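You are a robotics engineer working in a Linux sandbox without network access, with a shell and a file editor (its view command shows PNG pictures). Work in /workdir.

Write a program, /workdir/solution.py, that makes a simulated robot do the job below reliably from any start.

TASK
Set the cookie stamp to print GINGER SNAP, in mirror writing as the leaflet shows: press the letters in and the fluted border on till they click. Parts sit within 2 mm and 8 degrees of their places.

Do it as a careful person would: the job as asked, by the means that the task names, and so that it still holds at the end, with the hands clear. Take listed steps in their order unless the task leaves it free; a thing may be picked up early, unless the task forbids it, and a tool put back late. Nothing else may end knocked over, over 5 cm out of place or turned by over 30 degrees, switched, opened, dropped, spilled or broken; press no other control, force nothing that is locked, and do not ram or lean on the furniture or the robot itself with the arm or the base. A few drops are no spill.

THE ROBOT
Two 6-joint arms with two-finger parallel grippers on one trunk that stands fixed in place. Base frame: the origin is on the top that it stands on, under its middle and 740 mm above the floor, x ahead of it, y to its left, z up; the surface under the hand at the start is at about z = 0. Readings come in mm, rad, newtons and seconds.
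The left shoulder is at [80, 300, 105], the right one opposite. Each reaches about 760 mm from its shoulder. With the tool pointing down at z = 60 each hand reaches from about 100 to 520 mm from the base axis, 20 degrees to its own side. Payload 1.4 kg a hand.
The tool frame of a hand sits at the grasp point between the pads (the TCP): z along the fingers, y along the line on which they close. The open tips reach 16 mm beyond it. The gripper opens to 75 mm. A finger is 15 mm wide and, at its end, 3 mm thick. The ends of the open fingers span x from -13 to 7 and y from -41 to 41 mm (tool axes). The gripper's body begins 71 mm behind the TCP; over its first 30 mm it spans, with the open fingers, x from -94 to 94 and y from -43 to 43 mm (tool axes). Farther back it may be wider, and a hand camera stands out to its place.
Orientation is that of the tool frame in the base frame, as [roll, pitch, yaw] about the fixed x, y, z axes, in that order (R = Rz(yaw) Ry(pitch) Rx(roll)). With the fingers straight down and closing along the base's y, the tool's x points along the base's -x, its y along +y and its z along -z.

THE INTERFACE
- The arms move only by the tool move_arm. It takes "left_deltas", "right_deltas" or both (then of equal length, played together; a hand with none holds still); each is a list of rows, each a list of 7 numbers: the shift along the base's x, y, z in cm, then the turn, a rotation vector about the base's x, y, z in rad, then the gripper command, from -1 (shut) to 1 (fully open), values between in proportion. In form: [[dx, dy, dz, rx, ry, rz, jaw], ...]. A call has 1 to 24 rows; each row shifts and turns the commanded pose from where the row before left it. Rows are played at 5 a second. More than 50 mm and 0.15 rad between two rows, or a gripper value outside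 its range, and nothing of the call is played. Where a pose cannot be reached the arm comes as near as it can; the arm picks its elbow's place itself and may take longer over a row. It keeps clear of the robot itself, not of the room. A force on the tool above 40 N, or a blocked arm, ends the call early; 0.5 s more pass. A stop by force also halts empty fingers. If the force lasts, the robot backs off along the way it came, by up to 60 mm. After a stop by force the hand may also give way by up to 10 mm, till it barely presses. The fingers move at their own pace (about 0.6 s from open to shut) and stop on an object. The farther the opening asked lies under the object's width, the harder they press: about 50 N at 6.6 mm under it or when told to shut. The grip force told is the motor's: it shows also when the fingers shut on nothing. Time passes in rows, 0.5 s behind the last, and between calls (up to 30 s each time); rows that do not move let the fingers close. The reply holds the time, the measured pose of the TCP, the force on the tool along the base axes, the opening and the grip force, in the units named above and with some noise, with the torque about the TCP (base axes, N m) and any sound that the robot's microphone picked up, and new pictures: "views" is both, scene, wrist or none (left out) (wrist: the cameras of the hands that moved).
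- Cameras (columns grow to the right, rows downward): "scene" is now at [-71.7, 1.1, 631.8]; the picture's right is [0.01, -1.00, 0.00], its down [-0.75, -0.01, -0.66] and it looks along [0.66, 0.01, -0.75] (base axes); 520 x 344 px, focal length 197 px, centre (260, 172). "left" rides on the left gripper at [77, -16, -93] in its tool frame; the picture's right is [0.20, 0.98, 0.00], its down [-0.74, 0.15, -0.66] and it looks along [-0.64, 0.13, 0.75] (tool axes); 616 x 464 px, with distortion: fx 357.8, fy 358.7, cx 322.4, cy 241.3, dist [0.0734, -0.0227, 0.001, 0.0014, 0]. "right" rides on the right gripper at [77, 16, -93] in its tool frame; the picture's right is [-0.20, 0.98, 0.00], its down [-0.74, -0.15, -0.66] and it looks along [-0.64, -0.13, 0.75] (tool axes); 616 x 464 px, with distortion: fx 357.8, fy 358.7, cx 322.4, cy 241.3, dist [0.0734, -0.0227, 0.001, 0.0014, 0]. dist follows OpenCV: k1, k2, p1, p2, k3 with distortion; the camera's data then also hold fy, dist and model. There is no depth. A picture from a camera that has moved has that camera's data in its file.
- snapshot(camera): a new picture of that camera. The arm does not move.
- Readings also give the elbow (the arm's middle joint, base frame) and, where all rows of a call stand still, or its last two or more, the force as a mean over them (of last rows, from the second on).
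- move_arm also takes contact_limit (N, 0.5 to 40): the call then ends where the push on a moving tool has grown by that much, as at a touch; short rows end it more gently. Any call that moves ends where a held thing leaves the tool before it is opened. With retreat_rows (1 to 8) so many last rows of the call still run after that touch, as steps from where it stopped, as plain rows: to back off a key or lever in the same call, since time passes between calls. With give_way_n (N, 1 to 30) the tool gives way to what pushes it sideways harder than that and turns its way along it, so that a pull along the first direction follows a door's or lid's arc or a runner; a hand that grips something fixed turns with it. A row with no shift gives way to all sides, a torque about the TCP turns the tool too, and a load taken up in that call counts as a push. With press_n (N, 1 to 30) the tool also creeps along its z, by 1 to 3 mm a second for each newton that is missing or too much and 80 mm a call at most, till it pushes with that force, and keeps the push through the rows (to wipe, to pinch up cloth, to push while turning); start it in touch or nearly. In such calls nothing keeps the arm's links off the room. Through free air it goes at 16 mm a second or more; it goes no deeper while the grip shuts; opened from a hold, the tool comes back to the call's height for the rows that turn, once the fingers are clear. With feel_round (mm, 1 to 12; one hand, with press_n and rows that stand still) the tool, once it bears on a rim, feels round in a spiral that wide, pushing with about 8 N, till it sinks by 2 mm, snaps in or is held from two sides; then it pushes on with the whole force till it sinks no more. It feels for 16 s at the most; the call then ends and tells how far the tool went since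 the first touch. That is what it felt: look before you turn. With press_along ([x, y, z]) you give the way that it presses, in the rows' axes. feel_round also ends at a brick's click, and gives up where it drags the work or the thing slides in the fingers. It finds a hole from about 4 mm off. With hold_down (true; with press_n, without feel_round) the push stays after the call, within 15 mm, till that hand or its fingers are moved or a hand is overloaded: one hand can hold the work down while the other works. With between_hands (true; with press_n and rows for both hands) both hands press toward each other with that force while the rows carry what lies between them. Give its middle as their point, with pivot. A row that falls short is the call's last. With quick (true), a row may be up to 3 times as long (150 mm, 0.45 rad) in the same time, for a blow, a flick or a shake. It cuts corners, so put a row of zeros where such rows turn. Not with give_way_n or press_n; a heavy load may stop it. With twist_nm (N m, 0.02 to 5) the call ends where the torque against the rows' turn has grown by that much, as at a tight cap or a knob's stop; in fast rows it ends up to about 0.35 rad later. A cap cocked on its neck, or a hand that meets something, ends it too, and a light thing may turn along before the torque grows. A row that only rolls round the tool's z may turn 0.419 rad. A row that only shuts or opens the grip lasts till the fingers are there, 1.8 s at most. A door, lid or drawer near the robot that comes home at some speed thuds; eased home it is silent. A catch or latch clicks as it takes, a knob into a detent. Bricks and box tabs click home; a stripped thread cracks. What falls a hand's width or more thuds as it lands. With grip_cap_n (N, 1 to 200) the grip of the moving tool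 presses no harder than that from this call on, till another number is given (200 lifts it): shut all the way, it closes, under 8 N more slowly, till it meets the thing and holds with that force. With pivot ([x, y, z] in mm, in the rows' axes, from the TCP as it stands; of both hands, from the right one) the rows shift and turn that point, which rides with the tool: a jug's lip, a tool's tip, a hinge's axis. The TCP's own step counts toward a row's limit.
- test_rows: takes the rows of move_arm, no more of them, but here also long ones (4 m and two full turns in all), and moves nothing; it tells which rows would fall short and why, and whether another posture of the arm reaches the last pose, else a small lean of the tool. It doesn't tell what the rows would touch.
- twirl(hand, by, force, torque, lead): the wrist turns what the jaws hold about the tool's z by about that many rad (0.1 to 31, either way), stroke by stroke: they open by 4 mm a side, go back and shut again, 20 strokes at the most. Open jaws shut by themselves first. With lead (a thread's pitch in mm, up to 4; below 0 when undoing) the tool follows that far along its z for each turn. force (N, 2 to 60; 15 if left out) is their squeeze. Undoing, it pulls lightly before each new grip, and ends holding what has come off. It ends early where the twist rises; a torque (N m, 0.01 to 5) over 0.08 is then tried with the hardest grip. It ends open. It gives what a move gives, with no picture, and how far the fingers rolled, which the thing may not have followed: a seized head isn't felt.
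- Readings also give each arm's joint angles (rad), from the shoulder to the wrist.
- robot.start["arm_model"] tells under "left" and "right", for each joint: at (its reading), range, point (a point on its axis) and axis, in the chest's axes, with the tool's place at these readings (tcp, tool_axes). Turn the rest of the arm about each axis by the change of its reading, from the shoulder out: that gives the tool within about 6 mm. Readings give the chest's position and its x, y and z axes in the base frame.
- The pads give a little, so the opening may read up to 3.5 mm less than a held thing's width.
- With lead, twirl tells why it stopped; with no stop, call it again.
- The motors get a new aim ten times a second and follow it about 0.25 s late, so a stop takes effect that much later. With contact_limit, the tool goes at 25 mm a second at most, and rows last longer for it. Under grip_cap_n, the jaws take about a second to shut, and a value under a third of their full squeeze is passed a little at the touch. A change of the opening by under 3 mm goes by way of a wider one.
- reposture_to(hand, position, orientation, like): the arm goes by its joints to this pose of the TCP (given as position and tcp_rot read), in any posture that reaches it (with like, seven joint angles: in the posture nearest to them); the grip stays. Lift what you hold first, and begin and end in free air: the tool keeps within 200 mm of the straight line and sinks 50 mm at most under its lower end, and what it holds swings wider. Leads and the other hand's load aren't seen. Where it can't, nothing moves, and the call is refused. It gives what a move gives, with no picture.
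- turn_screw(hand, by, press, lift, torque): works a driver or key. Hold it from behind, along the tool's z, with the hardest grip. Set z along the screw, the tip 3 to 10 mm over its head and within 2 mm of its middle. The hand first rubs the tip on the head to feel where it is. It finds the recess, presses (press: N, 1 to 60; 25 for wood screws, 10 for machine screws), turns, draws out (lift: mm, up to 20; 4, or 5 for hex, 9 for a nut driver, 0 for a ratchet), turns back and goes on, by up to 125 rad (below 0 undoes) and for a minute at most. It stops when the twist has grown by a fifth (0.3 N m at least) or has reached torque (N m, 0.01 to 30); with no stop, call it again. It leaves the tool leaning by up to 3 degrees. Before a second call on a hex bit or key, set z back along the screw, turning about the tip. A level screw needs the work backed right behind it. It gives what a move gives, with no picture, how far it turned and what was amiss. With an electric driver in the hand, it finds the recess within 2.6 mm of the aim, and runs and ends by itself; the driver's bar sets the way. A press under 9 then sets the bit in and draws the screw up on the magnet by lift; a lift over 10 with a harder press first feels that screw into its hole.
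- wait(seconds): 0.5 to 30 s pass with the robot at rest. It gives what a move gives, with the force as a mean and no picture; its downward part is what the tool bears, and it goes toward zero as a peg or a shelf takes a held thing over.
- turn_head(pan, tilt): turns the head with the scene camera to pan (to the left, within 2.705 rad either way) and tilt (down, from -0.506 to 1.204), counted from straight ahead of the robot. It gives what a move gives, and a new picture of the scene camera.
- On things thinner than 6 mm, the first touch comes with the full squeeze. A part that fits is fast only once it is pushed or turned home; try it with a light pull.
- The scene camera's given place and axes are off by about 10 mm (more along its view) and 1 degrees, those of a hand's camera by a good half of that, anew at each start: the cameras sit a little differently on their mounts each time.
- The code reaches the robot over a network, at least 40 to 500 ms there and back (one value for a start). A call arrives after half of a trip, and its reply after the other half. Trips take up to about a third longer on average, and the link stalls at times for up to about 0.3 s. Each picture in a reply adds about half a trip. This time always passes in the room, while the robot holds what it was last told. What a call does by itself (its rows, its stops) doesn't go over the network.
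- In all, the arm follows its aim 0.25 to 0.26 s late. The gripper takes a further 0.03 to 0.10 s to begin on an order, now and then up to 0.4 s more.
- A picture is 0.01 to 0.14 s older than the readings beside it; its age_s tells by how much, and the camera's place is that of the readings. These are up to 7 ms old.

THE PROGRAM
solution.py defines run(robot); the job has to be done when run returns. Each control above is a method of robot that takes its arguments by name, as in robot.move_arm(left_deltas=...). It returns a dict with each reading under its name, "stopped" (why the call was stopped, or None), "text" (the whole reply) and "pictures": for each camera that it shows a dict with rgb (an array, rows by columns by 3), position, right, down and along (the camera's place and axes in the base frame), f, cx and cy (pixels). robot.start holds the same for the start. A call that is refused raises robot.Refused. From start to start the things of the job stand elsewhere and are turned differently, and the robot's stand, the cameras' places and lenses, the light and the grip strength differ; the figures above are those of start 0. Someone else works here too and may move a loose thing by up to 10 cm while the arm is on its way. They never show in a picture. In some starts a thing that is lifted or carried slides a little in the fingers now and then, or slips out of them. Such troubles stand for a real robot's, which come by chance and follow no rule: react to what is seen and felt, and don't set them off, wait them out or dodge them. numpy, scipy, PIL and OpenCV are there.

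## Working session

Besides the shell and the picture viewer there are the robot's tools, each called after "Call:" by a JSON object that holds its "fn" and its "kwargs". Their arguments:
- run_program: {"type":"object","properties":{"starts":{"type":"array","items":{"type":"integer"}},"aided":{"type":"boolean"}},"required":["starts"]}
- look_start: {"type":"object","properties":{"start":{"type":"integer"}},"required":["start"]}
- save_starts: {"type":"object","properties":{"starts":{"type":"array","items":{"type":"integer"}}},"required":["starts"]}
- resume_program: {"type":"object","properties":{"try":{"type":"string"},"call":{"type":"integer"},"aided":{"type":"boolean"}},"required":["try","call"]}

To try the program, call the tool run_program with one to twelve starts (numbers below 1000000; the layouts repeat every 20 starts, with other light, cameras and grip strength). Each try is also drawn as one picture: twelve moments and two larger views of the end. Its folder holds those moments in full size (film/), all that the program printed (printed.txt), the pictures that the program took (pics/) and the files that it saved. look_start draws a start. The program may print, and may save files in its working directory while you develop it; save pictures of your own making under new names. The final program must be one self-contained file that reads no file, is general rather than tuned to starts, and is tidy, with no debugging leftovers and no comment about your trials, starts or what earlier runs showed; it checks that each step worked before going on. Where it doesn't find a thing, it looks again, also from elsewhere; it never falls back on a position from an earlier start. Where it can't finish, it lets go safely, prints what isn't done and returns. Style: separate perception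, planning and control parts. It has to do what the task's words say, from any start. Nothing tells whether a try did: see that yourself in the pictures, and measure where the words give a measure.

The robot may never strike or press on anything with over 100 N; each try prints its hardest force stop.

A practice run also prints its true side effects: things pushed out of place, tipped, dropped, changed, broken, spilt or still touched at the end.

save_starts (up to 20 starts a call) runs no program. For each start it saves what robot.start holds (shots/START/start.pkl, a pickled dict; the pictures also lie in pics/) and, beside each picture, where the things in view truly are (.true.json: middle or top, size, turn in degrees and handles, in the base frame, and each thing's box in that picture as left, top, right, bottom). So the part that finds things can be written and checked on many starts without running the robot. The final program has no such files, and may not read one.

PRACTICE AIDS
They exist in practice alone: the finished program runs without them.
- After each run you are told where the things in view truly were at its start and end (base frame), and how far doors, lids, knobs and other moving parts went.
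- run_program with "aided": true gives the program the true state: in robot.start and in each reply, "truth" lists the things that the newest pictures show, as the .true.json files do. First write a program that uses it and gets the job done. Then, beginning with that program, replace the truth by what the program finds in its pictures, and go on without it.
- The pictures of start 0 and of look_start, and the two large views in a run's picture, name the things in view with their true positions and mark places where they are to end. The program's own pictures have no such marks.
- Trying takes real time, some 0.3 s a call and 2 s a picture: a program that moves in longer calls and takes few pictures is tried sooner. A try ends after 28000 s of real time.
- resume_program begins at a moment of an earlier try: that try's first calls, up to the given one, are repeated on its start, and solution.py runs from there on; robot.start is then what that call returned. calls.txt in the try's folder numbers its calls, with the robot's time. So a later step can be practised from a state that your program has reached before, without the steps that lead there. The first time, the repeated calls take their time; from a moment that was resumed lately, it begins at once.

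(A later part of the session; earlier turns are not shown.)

```bash
cd /workdir; ls; wc -l src/*; cat build.sh; cat src/a_geometry.py src/b_models.py
```

```text
__pycache__
ba0.py
bc.py
bh.py
bo0.py
bt.py
build.sh
bv.py
cal0.py
dev_base.py
devwrap.py
e1.py
ed.py
em0.py
em1.py
exp_base.py
fing.py
fr.py
fr2.py
fr3.py
fr4.py
gl0.py
gl1.py
gl2.py
keep
kin.py
lay.py
lf0.py
lg.sh
lib.py
old.py
pics
pp.sh
rep.py
rl.py
rp.py
runs
sheet.py
shots
solution.py
src
src_016
src_v1
st0.py
start0
t1.py
t2.py
t3.py
t4.py
t5.py
t6.py
t7.py
t8.py
t9.py
te.py
tmp
tp.py
tq.py
tr.py
tr2.py
tv.py
v0.py
v1.py
v2.py
v3.py
v4.py
v5.py
v6.py
vis0.py
zoom.py
   121 src/a_geometry.py
   216 src/b_models.py
   165 src/c_pictures.py
   307 src/d_finders.py
   300 src/e_world.py
   397 src/f_planning.py
   581 src/g_control.py
  2087 total
#!/bin/bash
cd /workdir
if [ "$1" = final ]; then cat src/*.py > solution.py; else cat src/*.py devwrap.py > solution.py; fi
python -m py_compile solution.py && wc -l solution.py
"""Sets a cookie stamp to print GINGER SNAP: presses in the ten letters, then the fluted border.

Parts: geometry, models of the things, perception, planning, control, and the job itself.
Lengths are in mm. A pose is a 4x4 matrix; a solid is a convex set of planes (n, d), n.p + d <= 0.
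"""
from collections import Counter, namedtuple
from functools import cached_property, lru_cache, partial

import cv2
import numpy as np
from scipy.optimize import least_squares
from scipy.spatial import ConvexHull
from scipy.spatial.transform import Rotation

cv2.setNumThreads(1)
inv, norm = np.linalg.inv, np.linalg.norm

# ======================================================================================
# Geometry
# ======================================================================================

X, Y, Z = np.eye(3)


def pose(place=(0, 0, 0), rotation=np.eye(3)):
    place, rotation = np.asarray(place, float), np.asarray(rotation, float)
    matrix = np.zeros(np.broadcast_shapes(place.shape[:-1], rotation.shape[:-2]) + (4, 4))
    matrix[..., :3, :3], matrix[..., :3, 3], matrix[..., 3, 3] = rotation, place, 1
    return matrix


def shift(x, y, z):
    return pose(np.stack(np.broadcast_arrays(x, y, z), -1))


def spin(axis, degrees):
    angle = np.radians(degrees)[..., None, None]
    cross = np.cross(np.eye(3), axis)
    return pose(rotation=np.eye(3) + np.sin(angle) * cross + (1 - np.cos(angle)) * cross @ cross)


def twist(vector):
    """The pose for a shift and a rotation vector."""
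    return pose(vector[:3], cv2.Rodrigues(np.array(vector[3:6], float))[0])


def untwist(matrix):
    return np.concatenate([matrix[..., :3, 3], Rotation.from_matrix(matrix[..., :3, :3]).as_rotvec()], -1)


def apply(matrix, points):
    moved = np.asarray(points, float) @ np.swapaxes(matrix[..., :3, :3], -1, -2)
    return moved + (matrix[:3, 3] if matrix.ndim == 2 else matrix[..., None, :3, 3])


def unit(vectors):
    return vectors / norm(vectors, axis=-1, keepdims=True)


def apart(a, b):
    """Distance and angle (degrees) between two poses."""
    step = untwist(inv(a) @ b)
    return norm(step[:3]), np.degrees(norm(step[3:]))


def moved(a, b, distance=14, degrees=20):
    """Whether two poses are farther apart than this."""
    return (np.array(apart(a, b)) > (distance, degrees)).any()


def lean(matrix):
    """Degrees between a pose's z axis and the vertical."""
    return np.degrees(np.arccos(np.clip(matrix[..., 2, 2], -1, 1)))


def heading(matrix):
    return np.degrees(np.arctan2(matrix[1, 0] - matrix[0, 1], matrix[0, 0] + matrix[1, 1]))


def levelled(matrix, height=None):
    return shift(*matrix[:2, 3], matrix[2, 3] if height is None else height) @ spin(Z, heading(matrix))


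def grid(*axes):
    return np.stack(np.meshgrid(*axes, indexing='ij'), -1).reshape(-1, len(axes)).astype(float)


def steps(reach, step):
    return np.arange(-reach, reach + step / 2, step)


def nudges(reach, step, turn=0, turn_step=1):
    """Level shifts and turns on a grid."""
    x, y, degrees = grid(steps(reach, step), steps(reach, step), steps(turn, turn_step)).T
    return shift(x, y, 0) @ spin(Z, degrees)


def box(low, high):
    return np.r_[np.c_[np.eye(3), np.negative(high)], np.c_[-np.eye(3), low]]


def hull(points):
    return np.unique(ConvexHull(points).equations.round(5), axis=0)


def placed(solid, matrix):
    return solid @ inv(matrix)


def gap(solid, points):
    """How far points lie outside a solid, at least."""
    return (points @ solid[:, :3].T + solid[:, 3]).max(-1)


def behind(solid, points, margin):
    """Which points a solid hides from the origin."""
    slope = points @ solid[:, :3].T
    crossing = (margin - solid[:, 3]) / np.where(slope == 0, 1e-9, slope)
    return np.where(slope < 0, crossing, 0).max(-1) < np.where(slope < 0, 1, np.minimum(crossing, 1)).min(-1)


# ======================================================================================
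# Models of the things
# ======================================================================================
# An edge point is a row: place, direction along the edge, direction out of the shape, and the
# mix of red, green and blue that falls on the way out (none: any change of colour counts).

RED, BLUE, BRIGHT, DARK, ANY = np.array([[.6, -1, 0], [-1, 0, 1], [.33] * 3, [-.33] * 3, [0] * 3])


def edge(start, end, outward, colour, step=2.5, trim=1.0):
    start, end = np.asarray(start, float), np.asarray(end, float)
    length = norm(end - start)
    count = max(1, round(length / step))
    along = (end - start) / length
    places = start + np.outer(trim + (length - 2 * trim) * (np.arange(count) + .5) / count, along)
    return np.c_[places, np.tile(np.r_[along, outward, colour], (count, 1))]


class Block:
    """The twelve edges of a box, each with the two faces that meet in it."""

    def __init__(self, low, high, colour, step):
        low, high = np.array(low, float), np.array(high, float)
        self.solid, self.corners = box(low, high), grid(*zip(low, high))
        rows, faces = [], []
        for i in range(6):
            for j in range(i + 1, 6):
                if i % 3 != j % 3:
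                    pair = self.solid[[i, j]]
                    ends = self.corners[np.abs(self.corners @ pair[:, :3].T + pair[:, 3]).max(1) < 1e-6]
                    rows.append(edge(*ends, pair[:, :3].sum(0), colour, step))
                    faces += [(i, j)] * len(rows[-1])
        self.points, self.faces = np.vstack(rows), np.array(faces)

    def edges(self, eye, creases=False):
        """The outline as seen from the eye and, if asked, the edges round every face that shows well."""
        slant = self.solid @ np.r_[eye, 1] / norm(eye)
        seen = (slant > .1 * creases)[self.faces].sum(1)
        return self.points[seen >= 1 if creases else seen == 1]


# A letter's frame: origin under its middle, x along its 16 mm side, y to the top of the glyph.
BODY_HEIGHT, LETTER_HEIGHT, STROKE = 22.2, 26.0, 1.1
MIDDLE, SIGN = np.array([0, 0, 12.]), np.array([0, 0, 24.1])
BODY = Block((-8.05, -10.05, 1.6), (8.05, 10.05, BODY_HEIGHT - .2), ANY, 1.8)
WHOLE_BODY = Block((-8.1, -10.1, .2), (8.1, 10.1, BODY_HEIGHT - .1), ANY, 1.8)
LETTER = Block((-8, -10, 0), (8, 10, LETTER_HEIGHT), ANY, 8)
SIGN_SOLID = box((-6.2, -8.2, BODY_HEIGHT), (6.2, 8.2, LETTER_HEIGHT))
STROKES = {
    'A': [[(-5.1, -7.1), (0, 7.1), (5.1, -7.1)], [(-3.3, -2.6), (3.3, -2.6)]],
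    'E': [[(-5.1, 7.1), (5.1, 7.1), (5.1, -7.1), (-5.1, -7.1)], [(5.1, .3), (-2.5, .3)]],
    'G': [[(-5, 5.1), (-2.5, 7.1), (2.5, 7.1), (5.1, 4.3), (5.1, -4.3), (2.5, -7.1), (-2.5, -7.1),
           (-5.1, -4.3), (-5.1, -.6), (-.6, -.6)]],
    'I': [[(-3.5, 7.1), (3.5, 7.1)], [(0, 7.1), (0, -7.1)], [(-3.5, -7.1), (3.5, -7.1)]],
    'N': [[(5.1, -7.1), (5.1, 7.1), (-5.1, -7.1), (-5.1, 7.1)]],
    'P': [[(5.1, -7.1), (5.1, 7.1), (-2.4, 7.1), (-5.1, 5), (-5.1, 1.1), (-2.4, -1.1), (5.1, -1.1)]],
    'R': [[(5.1, -7.1), (5.1, 7.1), (-2.5, 7.1), (-5.1, 5.1), (-5.1, 1.6), (-2.5, -.4), (5.1, -.4)],
          [(0, -.4), (-5.1, -7.1)]],
    'S': [[(-5, 5.2), (-2.6, 7.1), (2.6, 7.1), (5.1, 5.1), (5.1, 2.2), (2.6, .4), (-2.6, -.4), (-5.1, -2.2),
           (-5.1, -5.1), (-2.6, -7.1), (2.6, -7.1), (5, -5.2)]],
}
SAME_UPSIDE_DOWN = 'INS'


def on_face(points):
    """Which points in the plane lie on the face that bears the sign."""
    return (np.abs(points) < (7.6, 9.6)).all(-1)


class Glyph:
    """The raised red sign on a letter, in mirror writing."""

    def __init__(self, lines):
        self.segments = np.array([pair for line in lines for pair in zip(line, line[1:])], float)
        rows = []
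        for start, end in np.pad(self.segments, ((0, 0), (0, 0), (0, 1))):
            along = unit(end - start)
            side = np.cross(Z, along)
            for out in (side, -side):
                rows.append(edge(start + STROKE * out, end + STROKE * out, out, RED, 1.3, .2))
            for tip, out in ((start, -along), (end, along)):
                rows.append(np.r_[tip + STROKE * out, side, out, RED])
        rows = np.vstack(rows)
        self.outline = rows[self.distance(rows[:, :2] + .5 * rows[:, 6:8]) > .48]

    def distance(self, points):
        """How far points in the plane lie outside the strokes."""
        start, run = self.segments[:, 0], self.segments[:, 1] - self.segments[:, 0]
        offset = points[..., None, :] - start
        part = np.clip((offset * run).sum(-1) / (run * run).sum(-1), 0, 1)
        return norm(offset - part[..., None] * run, axis=-1).min(-1) - STROKE

    def edges(self, eye):
        """The outline of the red as seen from the eye, and the edges of the body that it leaves free."""
        sight = eye[:2] / max(eye[2] - LETTER_HEIGHT, 1)
        red = self.outline.copy()
        red[:, 2] = np.where(red[:, 6:8] @ sight > 0, BODY_HEIGHT, LETTER_HEIGHT)
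        red[~on_face(red[:, :2] + .5 * red[:, 6:8] + (BODY_HEIGHT - red[:, 2:3]) * sight), 9:] = ANY
        body = BODY.edges(eye)
        rows = np.r_[red, body]
        probe = np.r_[red[:, :2] + .7 * red[:, 6:8], body[:, :2]]
        rise = np.linspace(BODY_HEIGHT, LETTER_HEIGHT, 4) - rows[:, 2:3]
        room = self.distance(probe[:, None] + rise[..., None] * sight).min(1)
        return rows[room > np.repeat([.55, .8], [len(red), len(body)])]


GLYPHS = {name: Glyph(lines) for name, lines in STROKES.items()}

# The border's frame: origin under its middle, y along its length.
BORDER_HEIGHT, HOLE_HALF, WALL_MIDDLE = 28.0, np.array([35.6, 66.4]), np.array([37.2, 68.2])
BORDER = Block((-39.4, -70.7, .8), (39.4, 70.7, BORDER_HEIGHT), RED, 2.3)
HOLE = Block((*-HOLE_HALF, 2.3), (*HOLE_HALF, BORDER_HEIGHT), RED, 2.3)
WALLS = [box((-39, -70, 0), (-35.4, 70, 28)), box((35.4, -70, 0), (39, 70, 28)),
         box((-39, -70, 0), (39, -66.4, 28)), box((-39, 66.4, 0), (39, 70, 28))]


def rectangle(half, height, step):
    corners = np.c_[np.multiply(half, [(1, 1), (-1, 1), (-1, -1), (1, -1)]), [height] * 4]
    return np.vstack([np.linspace(a, b, round(norm(b - a) / step), endpoint=False)
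                      for a, b in zip(corners, np.roll(corners, 1, 0))])


def border_edges(eye):
    """The border's outline and that of the opening through it.

    Seen at a flat angle, the top of a far wall may glare; from near, the crease inside it stands in for it.
    """
    outline = BORDER.edges(eye)
    outline[:, :2] -= .57 * outline[:, 6:8] * np.abs(outline[:, 5:6])
    rims = HOLE.points[HOLE.points[:, 5] == 0] * np.r_[[1] * 6, -1, -1, 0, 1, 1, 1]
    other = HOLE.corners[:2, 2].sum() - rims[:, 2:3]
    through = eye + (rims[:, :3] - eye) * (other - eye[2]) / (rims[:, 2:3] - eye[2])
    creases = rims[((eye - rims[:, :3]) * rims[:, 6:9]).sum(1) > 15] * np.r_[[1] * 9, ANY]

    def glaring(rows):
        distance = norm(eye - rows[:, :3], axis=1)
        return (rows[:, 2] == BORDER_HEIGHT) & (distance < 260) & (eye[2] - BORDER_HEIGHT < .68 * distance)

    return np.r_[outline[~glaring(outline)], creases[glaring(creases)] + np.r_[.45 * Z, [0] * 9],
                 rims[(np.abs(through[:, :2]) < HOLE_HALF - .5).all(1)]]


# The stamp's frame: origin on the middle of its blue plate, x toward the row of six sockets.
STAMP_HEIGHT, SOCKET_DEPTH, SOCKET_HALF = 34.0, 10.0, np.array([10.4, 8.4])
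PLATE = Block((-34.86, -65.91, -9.84), (34.86, 65.91, 0), BLUE, 3)
FOOT = box((-50, -80, -STAMP_HEIGHT), (50, 80, -10))
TEXT = 'GINGERSNAP'
SEATS = [shift(x, 20 * i - 10 * (count - 1), -SOCKET_DEPTH) @ spin(Z, -90)
         for x, count in ((19, 6), (-19, 4)) for i in range(count)]
BORDER_SEAT = shift(0, 0, -12)
UNDER_SIGN = box((-8, -10, 0), (8, 10, BODY_HEIGHT - 1.2))


def stamp_edges(eye, filled):
    """The plate's outline, the near rims of the empty sockets and the signs in the filled ones."""
    rows = [PLATE.edges(eye)]
    for socket, seat in enumerate(SEATS):
        if socket in filled:
            sign = GLYPHS[TEXT[socket]].edges(apply(inv(seat), eye))
            sign = sign[sign[:, 2] >= BODY_HEIGHT][::2]
            rows.append(np.c_[apply(seat, sign[:, :3]), sign[:, 3:6] @ seat[:3, :3].T,
                              sign[:, 6:9] @ seat[:3, :3].T, sign[:, 9:]])
            continue
        centre, half = seat[:3, 3] * [1, 1, 0], np.r_[SOCKET_HALF, 0]
        for out in (X, -X, Y, -Y):
            middle, run = centre + out * half, np.cross(Z, out) * half
            if (eye - middle) @ out > -3:
                rows.append(edge(middle - run, middle + run, -out, BRIGHT, 3.2, 1.5))
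    rows = np.vstack(rows)
    for socket in filled:
        rows = rows[~behind(placed(UNDER_SIGN, pose(-eye) @ SEATS[socket]), rows[:, :3] - eye, .8)]
    return rows


# The leaflet's frame: origin under the middle of its front edge, x to the back. It leans back.
LEAFLET_SOLID = hull([(x, y, z) for y in (-212, 212) for x, z in ((0, 0), (153, 267), (195, 0))])
LEAFLET_INK = np.array([[' .+#'.index(cell) for cell in row] for row in (
    '...... ..  .... ... ', '     +. ...... .. ..', '                    ', '.++.    +++.  ...   ',
    '.####+ .++++. .++++.', '+####+ .+++.. ..++. ', '..+++. .....   .... ', '                    ',
    '.    .        .. ...', ' ..    .#++.  ......', '.++++. +####+.#####+', '.+++++ #####+.#####+',
    '.++##. ..++#..#####+', '.....         ......', '....................')], float).ravel()
LEAFLET_CELLS = apply(spin(Y, 30), grid(np.arange(290, 0, -20), np.arange(190, -200, -20), [0])[:, ::-1])

# The hand, in the tool's frame. FINGER: corners of one finger, y counted from its inner face.
DOWN, TIP, JAW_OPEN = spin(Y, 180), 14.0, 75.0
FINGER = np.array([(6.42, 2.36, 15.04), (6.69, 7.19, -13.04), (7.01, 22.44, -50), (4.88, .03, 14.54),
                   (-6.42, -.35, 12.34), (-37.34, 1.32, -22), (6, 0, -22), (6, 0, -14), (-75, 3, -64),
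                   (9, 3, -66), (9, 34, -66)])
PALM = np.r_[grid([-94, -72, 72, 94], steps(43, 17.2), [-71]), grid([-40, 0, 40], [-43, 0, 43], [-71]),
             grid([-94, 0, 100], [-43, 43], [-105]), grid([-50, 50], [-45, 45], [-150, -210])]


def fingers(opening):
    return [(FINGER + Y * opening / 2) * [1, side, 1] for side in (1, -1)]


def finger_edges(opening):
    return np.vstack([edge(corners[a], corners[b], Y * side * out, DARK, 2.2, 1.5)
                      for corners, side in zip(fingers(opening), (1, -1))
                      for a, b, out in ((0, 1, 1), (1, 2, 1), (3, 4, -1), (4, 5, -1))])


@lru_cache
def hand_solids(opening):
    """What hides things from the hand's own camera."""
    pieces = [0, 1, 3, 4, 5, 6], [1, 2, 5, 7, 8, 9, 10]
    return [hull(corners[piece]) for corners in fingers(opening) for piece in pieces] + [
        box((-94, -45, -140), (10, 45, -62))]


def hand_points(opening):
    """Points on the hand that must keep clear of things."""
    return np.vstack([np.linspace(corners[a], corners[b], count) for corners in fingers(opening)
                      for a, b, count in ((0, 1, 4), (1, 2, 3), (4, 5, 5), (5, 8, 3), (3, 4, 2))] + [PALM])
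```

```bash
cd /workdir; cat src/c_pictures.py src/d_finders.py
```

```text
# ======================================================================================
# Perception
# ======================================================================================

CELL = 2.5
TABLE = np.stack(np.meshgrid(np.arange(20, 700, CELL), np.arange(-700, 700, CELL), [0.], indexing='ij'), -1)[:, :, 0]


class Fit(namedtuple('Fit', 'pose share count')):
    """A fitted pose, with the share and the number of edge points that the picture bears out."""

    @property
    def merit(self):
        return self.count * self.share ** 2


@lru_cache
def lens_maps(fx, fy, cx, cy, distortion, shape):
    lens = np.array([[fx, 0, cx], [0, fy, cy], [0, 0, 1]])
    u, v = cv2.initUndistortRectifyMap(lens, np.array(distortion), None, lens, shape[::-1], cv2.CV_32FC1)
    return u, v, (u > 3) & (u < shape[1] - 4) & (v > 3) & (v < shape[0] - 4)


def camera_pose(data):
    axes = Rotation.from_matrix(np.transpose([data['right'], data['down'], data['along']]))
    return pose(data['position'], axes.as_matrix())


class Picture:
    """An undistorted picture with the camera's pose and the solids that stand in its view."""

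    def __init__(self, data, camera=None, solids=()):
        self.focal = np.array([data['f'], data.get('fy', data['f'])])
        self.centre = np.array([data['cx'], data['cy']])
        rgb = np.asarray(data['rgb'], np.float32)
        u, v, self.valid = lens_maps(*self.focal, *self.centre, tuple(data.get('dist', (0.,) * 5)), rgb.shape[:2])
        self.rgb = np.clip(cv2.remap(rgb, u, v, cv2.INTER_CUBIC, borderMode=cv2.BORDER_REPLICATE), 0, 255)
        camera = camera_pose(data) if camera is None else camera
        self.camera, self.view, self.eye, self.solids = camera, inv(camera), camera[:3, 3], list(solids)

    @cached_property
    def red(self):
        red, green, blue = cv2.split(self.rgb)
        return np.clip((red + blue - 2 * green) / (red + green + blue + 30) / .18 - .1, 0, 1)

    @cached_property
    def warmth(self):
        """Below zero on the blue plate, well above it on wood."""
        red, _, blue = cv2.split(cv2.GaussianBlur(self.rgb, (0, 0), 1))
        return (red - blue) / (red + blue + 20)

    def distance(self, point):
        return norm(point - self.eye)

    def scale(self, point):
        """Pixels to the mm at a point."""
        return self.focal[0] / max(apply(self.view, point)[2], 50)

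    def pixels(self, points):
        local = apply(self.view, points)
        return local[..., :2] / np.maximum(local[..., 2:], 1) * self.focal + self.centre

    def on_level(self, pixels, height):
        """Where the rays through pixels meet a level plane."""
        flat = (pixels - self.centre) / self.focal
        rays = np.concatenate([flat, np.ones_like(flat[..., :1])], -1) @ self.camera[:3, :3].T
        return self.eye + rays * (height - self.eye[2]) / np.minimum(rays[..., 2:], -1e-3)

    def sample(self, image, pixels):
        flat = pixels.reshape(-1, 2).astype(np.float32)
        padded = np.resize(flat, (len(flat) // 512 + 1, 512, 2))
        values = cv2.remap(image, padded, None, cv2.INTER_LINEAR, borderMode=cv2.BORDER_REPLICATE)
        return values.reshape((-1,) + image.shape[2:])[:len(flat)].reshape(pixels.shape[:-1] + image.shape[2:])

    def sees(self, points, solids=(), margin=.8):
        """Which points lie in the picture with nothing in front of them."""
        pixels = self.pixels(points)
        inside = np.clip(pixels, 0, np.array(self.valid.shape[::-1]) - 1).astype(int)
        seen = self.valid[inside[..., 1], inside[..., 0]] & (np.abs(pixels - inside).max(-1) < 1)
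        local = apply(self.view, points)
        seen &= local[..., 2] > 20
        for solid in (*self.solids, *solids):
            seen &= ~behind(solid @ self.camera, local, margin)
        return seen

    def open_to(self, height, solids=(), margin=2):
        """A mask of the pixels whose rays get down to a level."""
        rows, columns = self.valid.shape
        pixels = np.stack(np.meshgrid(np.arange(1.5, columns, 4), np.arange(1.5, rows, 4)), -1)
        seen = self.sees(self.on_level(pixels, height), solids, margin).astype(np.float32)
        return (cv2.resize(seen, (columns, rows)) > .7) * self.valid.astype(np.float32)

    def from_above(self, image, height):
        """An image laid out on the cells of the table, as if all it shows were at that height."""
        return self.sample(image, self.pixels(TABLE + Z * height))

    def project_edges(self, rows, matrix):
        """Pixels of edge points, and the directions across the edges and out of the shape."""
        pixels = self.pixels(apply(matrix, rows[:, :3]))
        along, out = (self.pixels(apply(matrix, rows[:, :3] + .01 * rows[:, k:k + 3])) - pixels for k in (3, 6))
        across = along[..., ::-1] * [1, -1] / (norm(along, axis=-1, keepdims=True) + 1e-12)
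        return pixels, np.where((across * out).sum(-1, keepdims=True) < 0, -across, across)

    def contrast(self, inner, outer, colours):
        """The step between two colours in the mix asked for, relative to their brightness."""
        step = inner - outer
        size = np.where(colours.any(-1), (step * colours).sum(-1), norm(step, axis=-1) * .5)
        return size / ((inner + outer).mean(-1) / 2 + 30)

    def find_edges(self, pixels, across, colours, reach):
        """For each edge point, how far off the edge lies in the picture, and its contrast."""
        steps = np.arange(-reach - 1.5, reach + 1.6, .5)
        lines = pixels[:, None] + steps[:, None] * across[:, None]
        along = across[:, None, ::-1] * [1, -1]
        profile = sum(self.sample(self.rgb, lines + k * along) for k in (-.8, 0, .8)) / 3
        fall = profile[:, :-4] - profile[:, 4:]
        fall = np.where(colours.any(-1)[:, None], (fall * colours[:, None]).sum(-1), norm(fall, axis=-1))
        steps, rows = steps[2:-2], np.arange(len(pixels))
        best = (fall * np.exp(-.5 * (steps / reach) ** 2))[:, 1:-1].argmax(1) + 1
        a, b, c = (fall[rows, best + k] for k in (-1, 0, 1))
        offset = steps[best] + .5 * np.clip(.5 * (a - c) / np.minimum(a - 2 * b + c, -1e-6), -1, 1)
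        return offset, self.contrast(profile[rows, best], profile[rows, best + 4], colours)

    def rate(self, edges, start, poses, solids=(), width=1.0):
        """How well a model's edges, as they look at start, meet the picture's at each of some poses."""
        rows = edges(apply(inv(start), self.eye))
        rows = rows[self.sees(apply(start, rows[:, :3]), solids)]
        if len(rows) < 8:
            return np.zeros(len(poses))
        rows = rows[::len(rows) // 160 + 1]
        across = self.project_edges(rows, start)[1] * max(1.5, width * self.scale(start[:3, 3]))
        pixels = self.pixels(apply(poses, rows[:, :3]))
        inner, outer = (self.sample(self.rgb, pixels + side * across) for side in (-1, 1))
        return np.clip(self.contrast(inner, outer, rows[:, 9:]), -.1, .25).mean(1)

    def fit(self, edges, start, spread, reach, solids=(), axes=np.eye(3), prior=None):
        """Fits a model's edges to those within reach (mm) in the picture.

        spread tells how far (mm, degrees) along and about the axes it may lie from the prior pose.
        """
        matrix, prior = start, start if prior is None else prior
        weights = np.kron(np.eye(2), axes.T @ prior[:3, :3]) / np.r_[spread[:3], np.radians(spread[3:])][:, None]
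        stiffness, widest = weights.T @ weights, reach * self.scale(start[:3, 3])
        for span in [round(r) for r in widest * .65 ** np.arange(8) if r > 2.5] + [2, 2]:
            rows = edges(apply(inv(matrix), self.eye))
            rows = rows[self.sees(apply(matrix, rows[:, :3]), solids)]
            if len(rows) < 8:
                return Fit(matrix, 0, 0)
            pixels, across = self.project_edges(rows, matrix)
            offset, contrast = self.find_edges(pixels, across, rows[:, 9:], span)
            found, target = contrast > .045, pixels + across * offset[:, None]
            for _ in range(3):
                local = apply(self.view @ matrix, rows[:, :3])
                depth = np.maximum(local[:, 2:], 1)
                miss = ((target - local[:, :2] / depth * self.focal - self.centre) * across).sum(1)
                pull = across * self.focal / depth
                pull = np.c_[pull, -(pull * local[:, :2] / depth).sum(1)] @ (self.view @ matrix)[:3, :3]
                slope = np.c_[pull, np.cross(rows[:, :3], pull)]
                weighted = slope.T * found / ((span / 4) ** 2 + miss ** 2)
                matrix = matrix @ twist(np.linalg.solve(
                    weighted @ slope + stiffness, weighted @ miss - stiffness @ untwist(inv(prior) @ matrix)))
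        good = found & (np.abs(miss) < 1)
        return Fit(matrix, good.mean(), good.sum())


def climb(rate, best, *stages):
    """Searches level poses on ever finer grids. Returns the best and its rating."""
    for stage in stages:
        poses = best @ nudges(*stage)
        ratings = rate(poses)
        best = poses[ratings.argmax()]
    return best, ratings.max()


def peaks(image, size, least):
    """Places on the table where an image from above, smoothed over size (mm), peaks."""
    smooth = cv2.GaussianBlur(image, (0, 0), size / CELL / 3)
    top = (smooth > least) & (smooth == cv2.dilate(smooth, np.ones((round(size / CELL) | 1,) * 2)))
    return TABLE[top][np.argsort(-smooth[top])]


def find_mount(shots, mount, opening):
    """Where a hand's camera sits, from the fingers in the mean of its pictures."""
    mean = Picture({**shots[0], 'rgb': np.mean([shot['rgb'] for shot in shots], 0)}, np.eye(4))
    rows, start = finger_edges(opening), inv(mount)
    poses = pose(grid(steps(14, 1.4), steps(14, 1.4), steps(20, 4))) @ start
    best = poses[mean.rate(lambda eye: rows, start, poses, width=1.5).argmax()]
    fit = mean.fit(lambda eye: rows, best, (6, 6, 10, .6, .6, .6), 2.5, prior=start)
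    return inv(fit.pose) if fit.share > .45 else mount


def find_table_sides(pictures):
    """How far the wooden top reaches to the left and to the right."""
    places, wood, seen = grid(np.arange(-40, 640, 5), steps(1000, 5), [0]), 0, 1e-6
    for picture in pictures:
        pixels, shown = picture.pixels(places), picture.sees(places)
        warmth, red = picture.sample(picture.warmth, pixels), picture.sample(picture.rgb, pixels)[:, 0]
        typical = shown & (warmth > np.percentile(warmth[shown & (norm(places, axis=1) < 600)], 70))
        wood += shown * (warmth > .68 * np.median(warmth[typical])) * (red > .55 * np.percentile(red[typical], 75))
        seen += shown
    sides = []
    for beyond in (places[:, 1] - 480, -places[:, 1] - 480):
        index = np.int32(beyond[beyond >= 0]) // 5
        share = np.bincount(index, wood[beyond >= 0]) / (np.bincount(index, seen[beyond >= 0]) + 5)
        sides.append(480 + 5 * np.cumsum(np.minimum(share, .3) - .08).argmax())
    return sides


def find_leaflet(picture, near, *stages):
    """Matches the leaflet's pattern of ink. Returns its pose and the correlation."""
    free = picture.open_to(0)
    blur = partial(cv2.GaussianBlur, ksize=(0, 0), sigmaX=min(6 * picture.scale(apply(near, (60, 0, 100))), 12))
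    dark = -blur(picture.rgb.mean(2) * free) / (blur(free) + 1e-3)
    both = np.dstack([dark, free])

    def rate(poses):
        values, seen = np.moveaxis(picture.sample(both, picture.pixels(apply(poses, LEAFLET_CELLS))), -1, 0)
        count = seen.sum(1, keepdims=True) + 1e-6
        a, b = ((v - (v * seen).sum(1, keepdims=True) / count) * seen for v in (values, LEAFLET_INK))
        return (a * b).sum(1) / (norm(a, axis=1) * norm(b, axis=1) + 1e-6) * np.minimum(count[:, 0] / 70, 1)

    return climb(rate, near, *stages)


def spot_stamp(picture, solids):
    """The rough pose of the largest blue patch, or None."""
    free = picture.open_to(STAMP_HEIGHT, solids)
    cold = np.maximum(.04 - picture.warmth, 0) * free
    coldest = cv2.GaussianBlur(picture.from_above(cold, STAMP_HEIGHT), (0, 0), 12 / CELL).max()
    blue = np.clip(3 * cold / max(coldest, .05) - 1, 0, 1)
    found = peaks(picture.from_above(blue, STAMP_HEIGHT), 90, .12)
    if not len(found):
        return None
    inside = grid(steps(30, 10), steps(60, 12), [-5])
    around = np.r_[rectangle((43, 74), -5, 12), rectangle((55, 86), -5, 12)]
    image, weights = (blue - .25) * free, np.repeat([1, -1], [len(inside), len(around)])

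    def rate(poses):
        return picture.sample(image, picture.pixels(apply(poses, np.r_[inside, around]))) @ weights

    return climb(rate, pose(found[0] + Z * STAMP_HEIGHT), (50, 10, 90, 12), (9, 3, 9, 3))[0]


def lock_on(picture, edges, start, spread, solids):
    """Fits a level thing that lies within about 8 mm of start."""
    best, _ = climb(lambda poses: picture.rate(edges, start, poses, solids, 1.2), start, (8, 2, 4.5, 1.5))
    return picture.fit(edges, best, spread, 3, solids)


def find_stamp(picture, near, filled, solids, slack=1.0):
    """The best fit of the stamp, starting from where it was and from where blue shows."""
    edges, spread = partial(stamp_edges, filled=filled), np.multiply((6, 6, 3, 1, 1, 4), slack)
    starts, spotted = [levelled(near, STAMP_HEIGHT)], spot_stamp(picture, solids)
    if spotted is not None:
        if len(filled) < 4:
            spotted = picture.fit(PLATE.edges, spotted, spread, 10, solids).pose
        starts += [spotted, spotted @ spin(Z, 180)]
    fits = [lock_on(picture, edges, start, spread, solids) for start in starts]
    return max(fits, key=lambda fit: fit.merit * (1 if apart(fit.pose, near)[1] < 90 else .85))


def find_border(picture, near, solids):
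    """The best fit of the border, starting from where it was and from where much red shows."""
    spread = (6, 6, 3, 1.5, 1.5, 4)
    fits = [] if near is None else [lock_on(picture, border_edges, near, spread, solids)]
    if fits and fits[0].share > .75 and fits[0].count > 120:
        return fits[0]
    free = picture.open_to(BORDER_HEIGHT, solids)
    rims = np.vstack([rectangle(WALL_MIDDLE, height, 12) for height in (4, BORDER_HEIGHT - 2)])
    for place in peaks(picture.from_above(picture.red * free, 18), 120, .07)[:1]:
        image = cv2.GaussianBlur((picture.red - .25) * free, (0, 0), 2.5 * picture.scale(place))
        best, _ = climb(lambda poses: picture.sample(image, picture.pixels(apply(poses, rims))).mean(1),
                        pose(place + 3 * Z), (63, 7, 90, 9), (6, 2, 8, 2))
        fits.append(lock_on(picture, border_edges, best, spread, solids))
    return max(fits, key=lambda fit: fit.merit, default=Fit(None, 0, 0))


SIGN_STEP, SIGN_SIZE, SIGN_SLIDE = .75, 39, 8
SIGN_GRID = SIGN_STEP * grid(*[steps(SIGN_SIZE // 2, 1)] * 2, [0])
SIGN_KEYS = [(name, turn) for name in GLYPHS for turn in range(0, 180 if name in SAME_UPSIDE_DOWN else 360, 10)]
SIGN_RISES = np.linspace(BODY_HEIGHT, LETTER_HEIGHT, 6) - SIGN[2]
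GLARES = 0, .5, .9


@lru_cache
def sign_masks():
    """Every glyph, and the face that it stands on, at every turn."""
    places = [(name, apply(spin(Z, -turn), SIGN_GRID)[:, :2]) for name, turn in SIGN_KEYS]
    masks = [(np.clip(.5 - GLYPHS[name].distance(points), 0, 1), on_face(points)) for name, points in places]
    return np.float32(masks).swapaxes(0, 1).reshape(2, -1, SIGN_SIZE, SIGN_SIZE)


def sign_match(layers, face, red, seen):
    """How well glyphs, given layer by layer, correlate with patches of red. Glare may pale their tops."""
    whole, matches = np.max(layers, 0), []
    area = np.maximum(face, whole > .5)
    count, total, squares = area @ seen.T + 1e-3, area @ (red * seen).T, area @ (red ** 2 * seen).T
    for glare in GLARES:
        model = area * (whole - glare * layers[-1])
        mean = model @ seen.T / count
        spread = (model ** 2 @ seen.T - count * mean ** 2 + 5) * (squares - total ** 2 / count + .004 * count)
        matches.append((model @ (red * seen).T - mean * total) / np.sqrt(spread) - .04 * glare)
    return np.max(matches, 0), count / area.sum(-1, keepdims=True)


def likeness(picture, name, matrix, solids):
    """How well a glyph at a pose matches the red there (1: fully), and what share of it is in view."""
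    points, eye = grid(steps(12, .6), steps(14, .6), [SIGN[2]]), apply(inv(matrix), picture.eye)
    rays = points[:, :2] + SIGN_RISES[:, None, None] * (eye - points)[:, :2] / max(eye[2] - SIGN[2], 1)
    layers = np.clip(.5 - GLYPHS[name].distance(rays) * picture.scale(matrix[:3, 3]) / 2.5, 0, 1)
    points = apply(matrix, points)
    red, seen = picture.sample(picture.red, picture.pixels(points)), picture.sees(points, solids)
    match, in_view = sign_match(layers, on_face(rays[0]), red, 1. * seen)
    return match, in_view[0]


class Reading(namedtuple('Reading', 'name fit match in_view')):
    @property
    def score(self):
        return self.match + .4 * self.fit.share

    @property
    def sound(self):
        return self.score > 1.08 and self.fit.share > .62 and self.fit.count > 45 and self.in_view > .75


def read_as(picture, name, start, solids):
    fit = picture.fit(GLYPHS[name].edges, start, (4, 4, 2, .7, .7, 8), 1.6, solids)
    return Reading(name, fit, *likeness(picture, name, fit.pose, solids))


def read_letter(picture, pixel, level, solids):
    """The likeliest readings of an upright letter whose red lies about a pixel, the best first."""
    centre = picture.on_level(pixel, level + SIGN[2])
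    span = steps(SIGN_SIZE // 2 + SIGN_SLIDE, 1)
    points = centre + SIGN_STEP * grid(span, span, [0])
    red, seen = (np.lib.stride_tricks.sliding_window_view(np.float32(image).reshape(len(span), -1), (SIGN_SIZE,) * 2)
                 .reshape(-1, SIGN_SIZE ** 2)
                 for image in (picture.sample(picture.red, picture.pixels(points)), picture.sees(points, solids)))
    sight = (picture.eye - centre)[:2] / (picture.eye - centre)[2]
    glyphs, faces = sign_masks()

    def layer(masks, rise):
        return np.roll(masks, np.round(-sight * rise / SIGN_STEP).astype(int), (1, 2)).reshape(len(masks), -1)

    match, in_view = sign_match([layer(glyphs, rise) for rise in SIGN_RISES], layer(faces, SIGN_RISES[0]), red, seen)
    match *= np.minimum(in_view + .3, 1)
    slides, tried, readings = SIGN_STEP * grid(*[steps(SIGN_SLIDE, 1)] * 2, [0]), [], []
    for index in np.argsort(-match.max(1))[:40]:
        name, turn = SIGN_KEYS[index]
        if len(tried) > 4 or match[index].max() < max(match.max() - .15, .35):
            break
        if not any(name == other and abs((turn - angle + 180) % 360 - 180) < 40 for other, angle in tried):
            tried.append((name, turn))
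            start = pose(centre + slides[match[index].argmax()] - SIGN) @ spin(Z, turn)
            readings.append(read_as(picture, name, start, solids))
    return sorted(readings, key=lambda reading: -reading.score)


def read_again(picture, name, near, solids):
    """Looks for a known letter near its last place."""
    rate = partial(picture.rate, GLYPHS[name].edges, near, solids=solids, width=.7)
    return read_as(picture, name, climb(rate, near, (12, 1.5, 4, 4))[0], solids)


def tipped_edges(eye):
    return WHOLE_BODY.edges(eye, creases=True)


def pale_spots(picture, free, least):
    """Places where something of a letter's size is paler than what is round it."""
    pale = picture.from_above(picture.rgb.min(2), 16)
    seen = picture.from_above(free, 16) * (norm(TABLE - picture.eye, axis=-1) < 350)
    shares = [cv2.GaussianBlur(seen, (0, 0), size / CELL) for size in (5, 15)]
    inner, outer = (cv2.GaussianBlur(pale * seen, (0, 0), size / CELL) / (share + 1e-3)
                    for size, share in zip((5, 15), shares))
    return peaks((inner - outer) / (outer + 25) * (shares[0] > .8), 8, least) + 16 * Z


def turns(axis, tips, headings):
    heading, tip = grid(np.arange(0, headings, 10), tips).T
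    return spin(Z, heading) @ spin(axis, tip)


LYING = np.r_[turns(Y, [90], 180), turns(X, [90, 180], 180)]
LEANING = np.r_[turns(Y, [35, 62], 360), turns(X, [35, 62], 360)]


def plain(picture, matrix, solids):
    """Whether the faces of a body that show, but for the one with the sign, are each of one pale colour."""
    warmth = []
    for face, plane in enumerate(WHOLE_BODY.solid):
        points = MIDDLE + grid(steps(5, 1), steps(7, 1), steps(7, 1))
        points = apply(matrix, points - np.outer(gap(plane[None], points), plane[:3]))
        pixels = picture.pixels(points[picture.sees(points, solids)])
        slant = unit(picture.eye - points.mean(0)) @ matrix[:3, :3] @ plane[:3]
        if face != 2 and slant > .3 and len(pixels) > 500:
            green = picture.sample(picture.rgb, pixels)[:, 1]
            if green.std() > .3 * green.mean() or picture.sample(picture.red, pixels).mean() > .15:
                return False
            warmth.append(picture.sample(picture.warmth, pixels).mean())
    return -.08 < min(warmth, default=1) < .22


def sign_side(picture, matrix):
    """A body's pose, turned so that its sign is where red shows, or else out of sight."""
    options = matrix @ pose(MIDDLE) @ spin(X, [0, 90, 180, 270]) @ pose(-MIDDLE)
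    points = apply(matrix, MIDDLE) + grid(steps(24, .8), steps(24, .8), [0])
    red, rays = picture.sample(picture.red, picture.pixels(points)), 2 * (points - picture.eye)

    def borne_out(option):
        sign, body = (behind(placed(solid, pose(-picture.eye) @ option), rays, 0) for solid in (SIGN_SOLID, BODY.solid))
        faces_camera = apply(inv(option), picture.eye)[2] > BODY_HEIGHT
        return (red - .1) @ (sign & (faces_camera | ~body))

    return max(options, key=borne_out)


def fit_body(picture, start, level, tilt, solids):
    """Fits a letter's bare body, and slides it along the line of sight till it rests on a level."""
    fit = picture.fit(tipped_edges, start, (4, 4, 2, tilt, tilt, 10), 2, solids)
    ray, lowest = apply(fit.pose, MIDDLE) - picture.eye, apply(fit.pose, LETTER.corners)[:, 2].min()
    whole = picture.sees(apply(fit.pose, LETTER.corners)).mean() > .7
    sound = whole and fit.count > 35 and plain(picture, fit.pose, solids)
    return Fit(pose(ray * (level - lowest) / ray[2]) @ fit.pose, fit.share * sound, fit.count)


def find_tipped(picture, spot, level, solids):
    """The best fit of a letter that lies, leans or stands on its head at a pale spot."""
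    fits, shifts = [], nudges(10.5, 1.5)
    for turned, tilt, favour in ((LYING, 1, 1), (LEANING, 12, .8)):
        heights = level - apply(turned, LETTER.corners - MIDDLE)[..., 2].min(1)
        starts = pose(picture.on_level(picture.pixels(spot), heights[:, None])) @ turned @ pose(-MIDDLE)
        ratings = np.array([picture.rate(tipped_edges, start, shifts @ start, solids) for start in starts])
        for index in np.argsort(-ratings.max(1))[:10]:
            start = shifts[ratings[index].argmax()] @ starts[index]
            fit = picture.fit(tipped_edges, start, (4, 4, 2, tilt, tilt, 10), 2, solids)
            fits.append((fit.merit * favour, fit))
        best = max(fits, key=lambda fit: fit[0])[1]
        if not .55 < best.share < .9:
            break
    return fit_body(picture, sign_side(picture, best.pose), level, 1, solids)


def follow_tipped(picture, near, solids):
    """The best fit of a tipped letter near its last place."""
    middle = pose(apply(near, MIDDLE))
    poses = middle @ nudges(15, 1.5, 8, 4) @ inv(middle) @ near
    start = poses[picture.rate(tipped_edges, near, poses, solids).argmax()]
    tilt = 1 if abs(lean(near) - 90) < 6 else 8
    return fit_body(picture, start, apply(near, LETTER.corners)[:, 2].min(), tilt, solids)


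def find_held(picture, part, tool, solids, may_slide):
    """Where a part sits between the fingers, or None. It has slid only if the picture clearly says so."""
    axes = tool[:3, :3]
    give, swing, least = (2, 9, .75) if part.name == BORDER_NAME else (1, 36, .7)
    firm, loose = (.6, .3 * give, .6, .5 * give, 1.5, .5), (4, .5 * give, 4, give, 8, give)
    fit = picture.fit(part.edges, part.pose, firm, 1.5, solids, axes)
    if may_slide and fit.share < .8:
        guesses = []
        for turn in steps(swing, swing / 6):
            start = tool @ shift(0, 0, TIP) @ spin(Y, turn) @ shift(0, 0, -TIP) @ inv(tool) @ part.pose
            poses = pose(grid(steps(12, 1.5), [0], steps(12, 1.5)) @ axes.T / give) @ start
            ratings = picture.rate(part.edges, start, poses, solids, 1 / give)
            guesses.append((ratings.max(), poses[ratings.argmax()]))
        starts = [part.pose] + [start for _, start in sorted(guesses, key=lambda guess: -guess[0])[:3]]
        slid = max((picture.fit(part.edges, start, loose, 2, solids, axes) for start in starts),
                   key=lambda fit: fit.share)
        if slid.share > max(fit.share + .15, least) and slid.count > 30:
            fit = slid
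    return fit.pose if fit.share > .6 and fit.count > 25 else None
```

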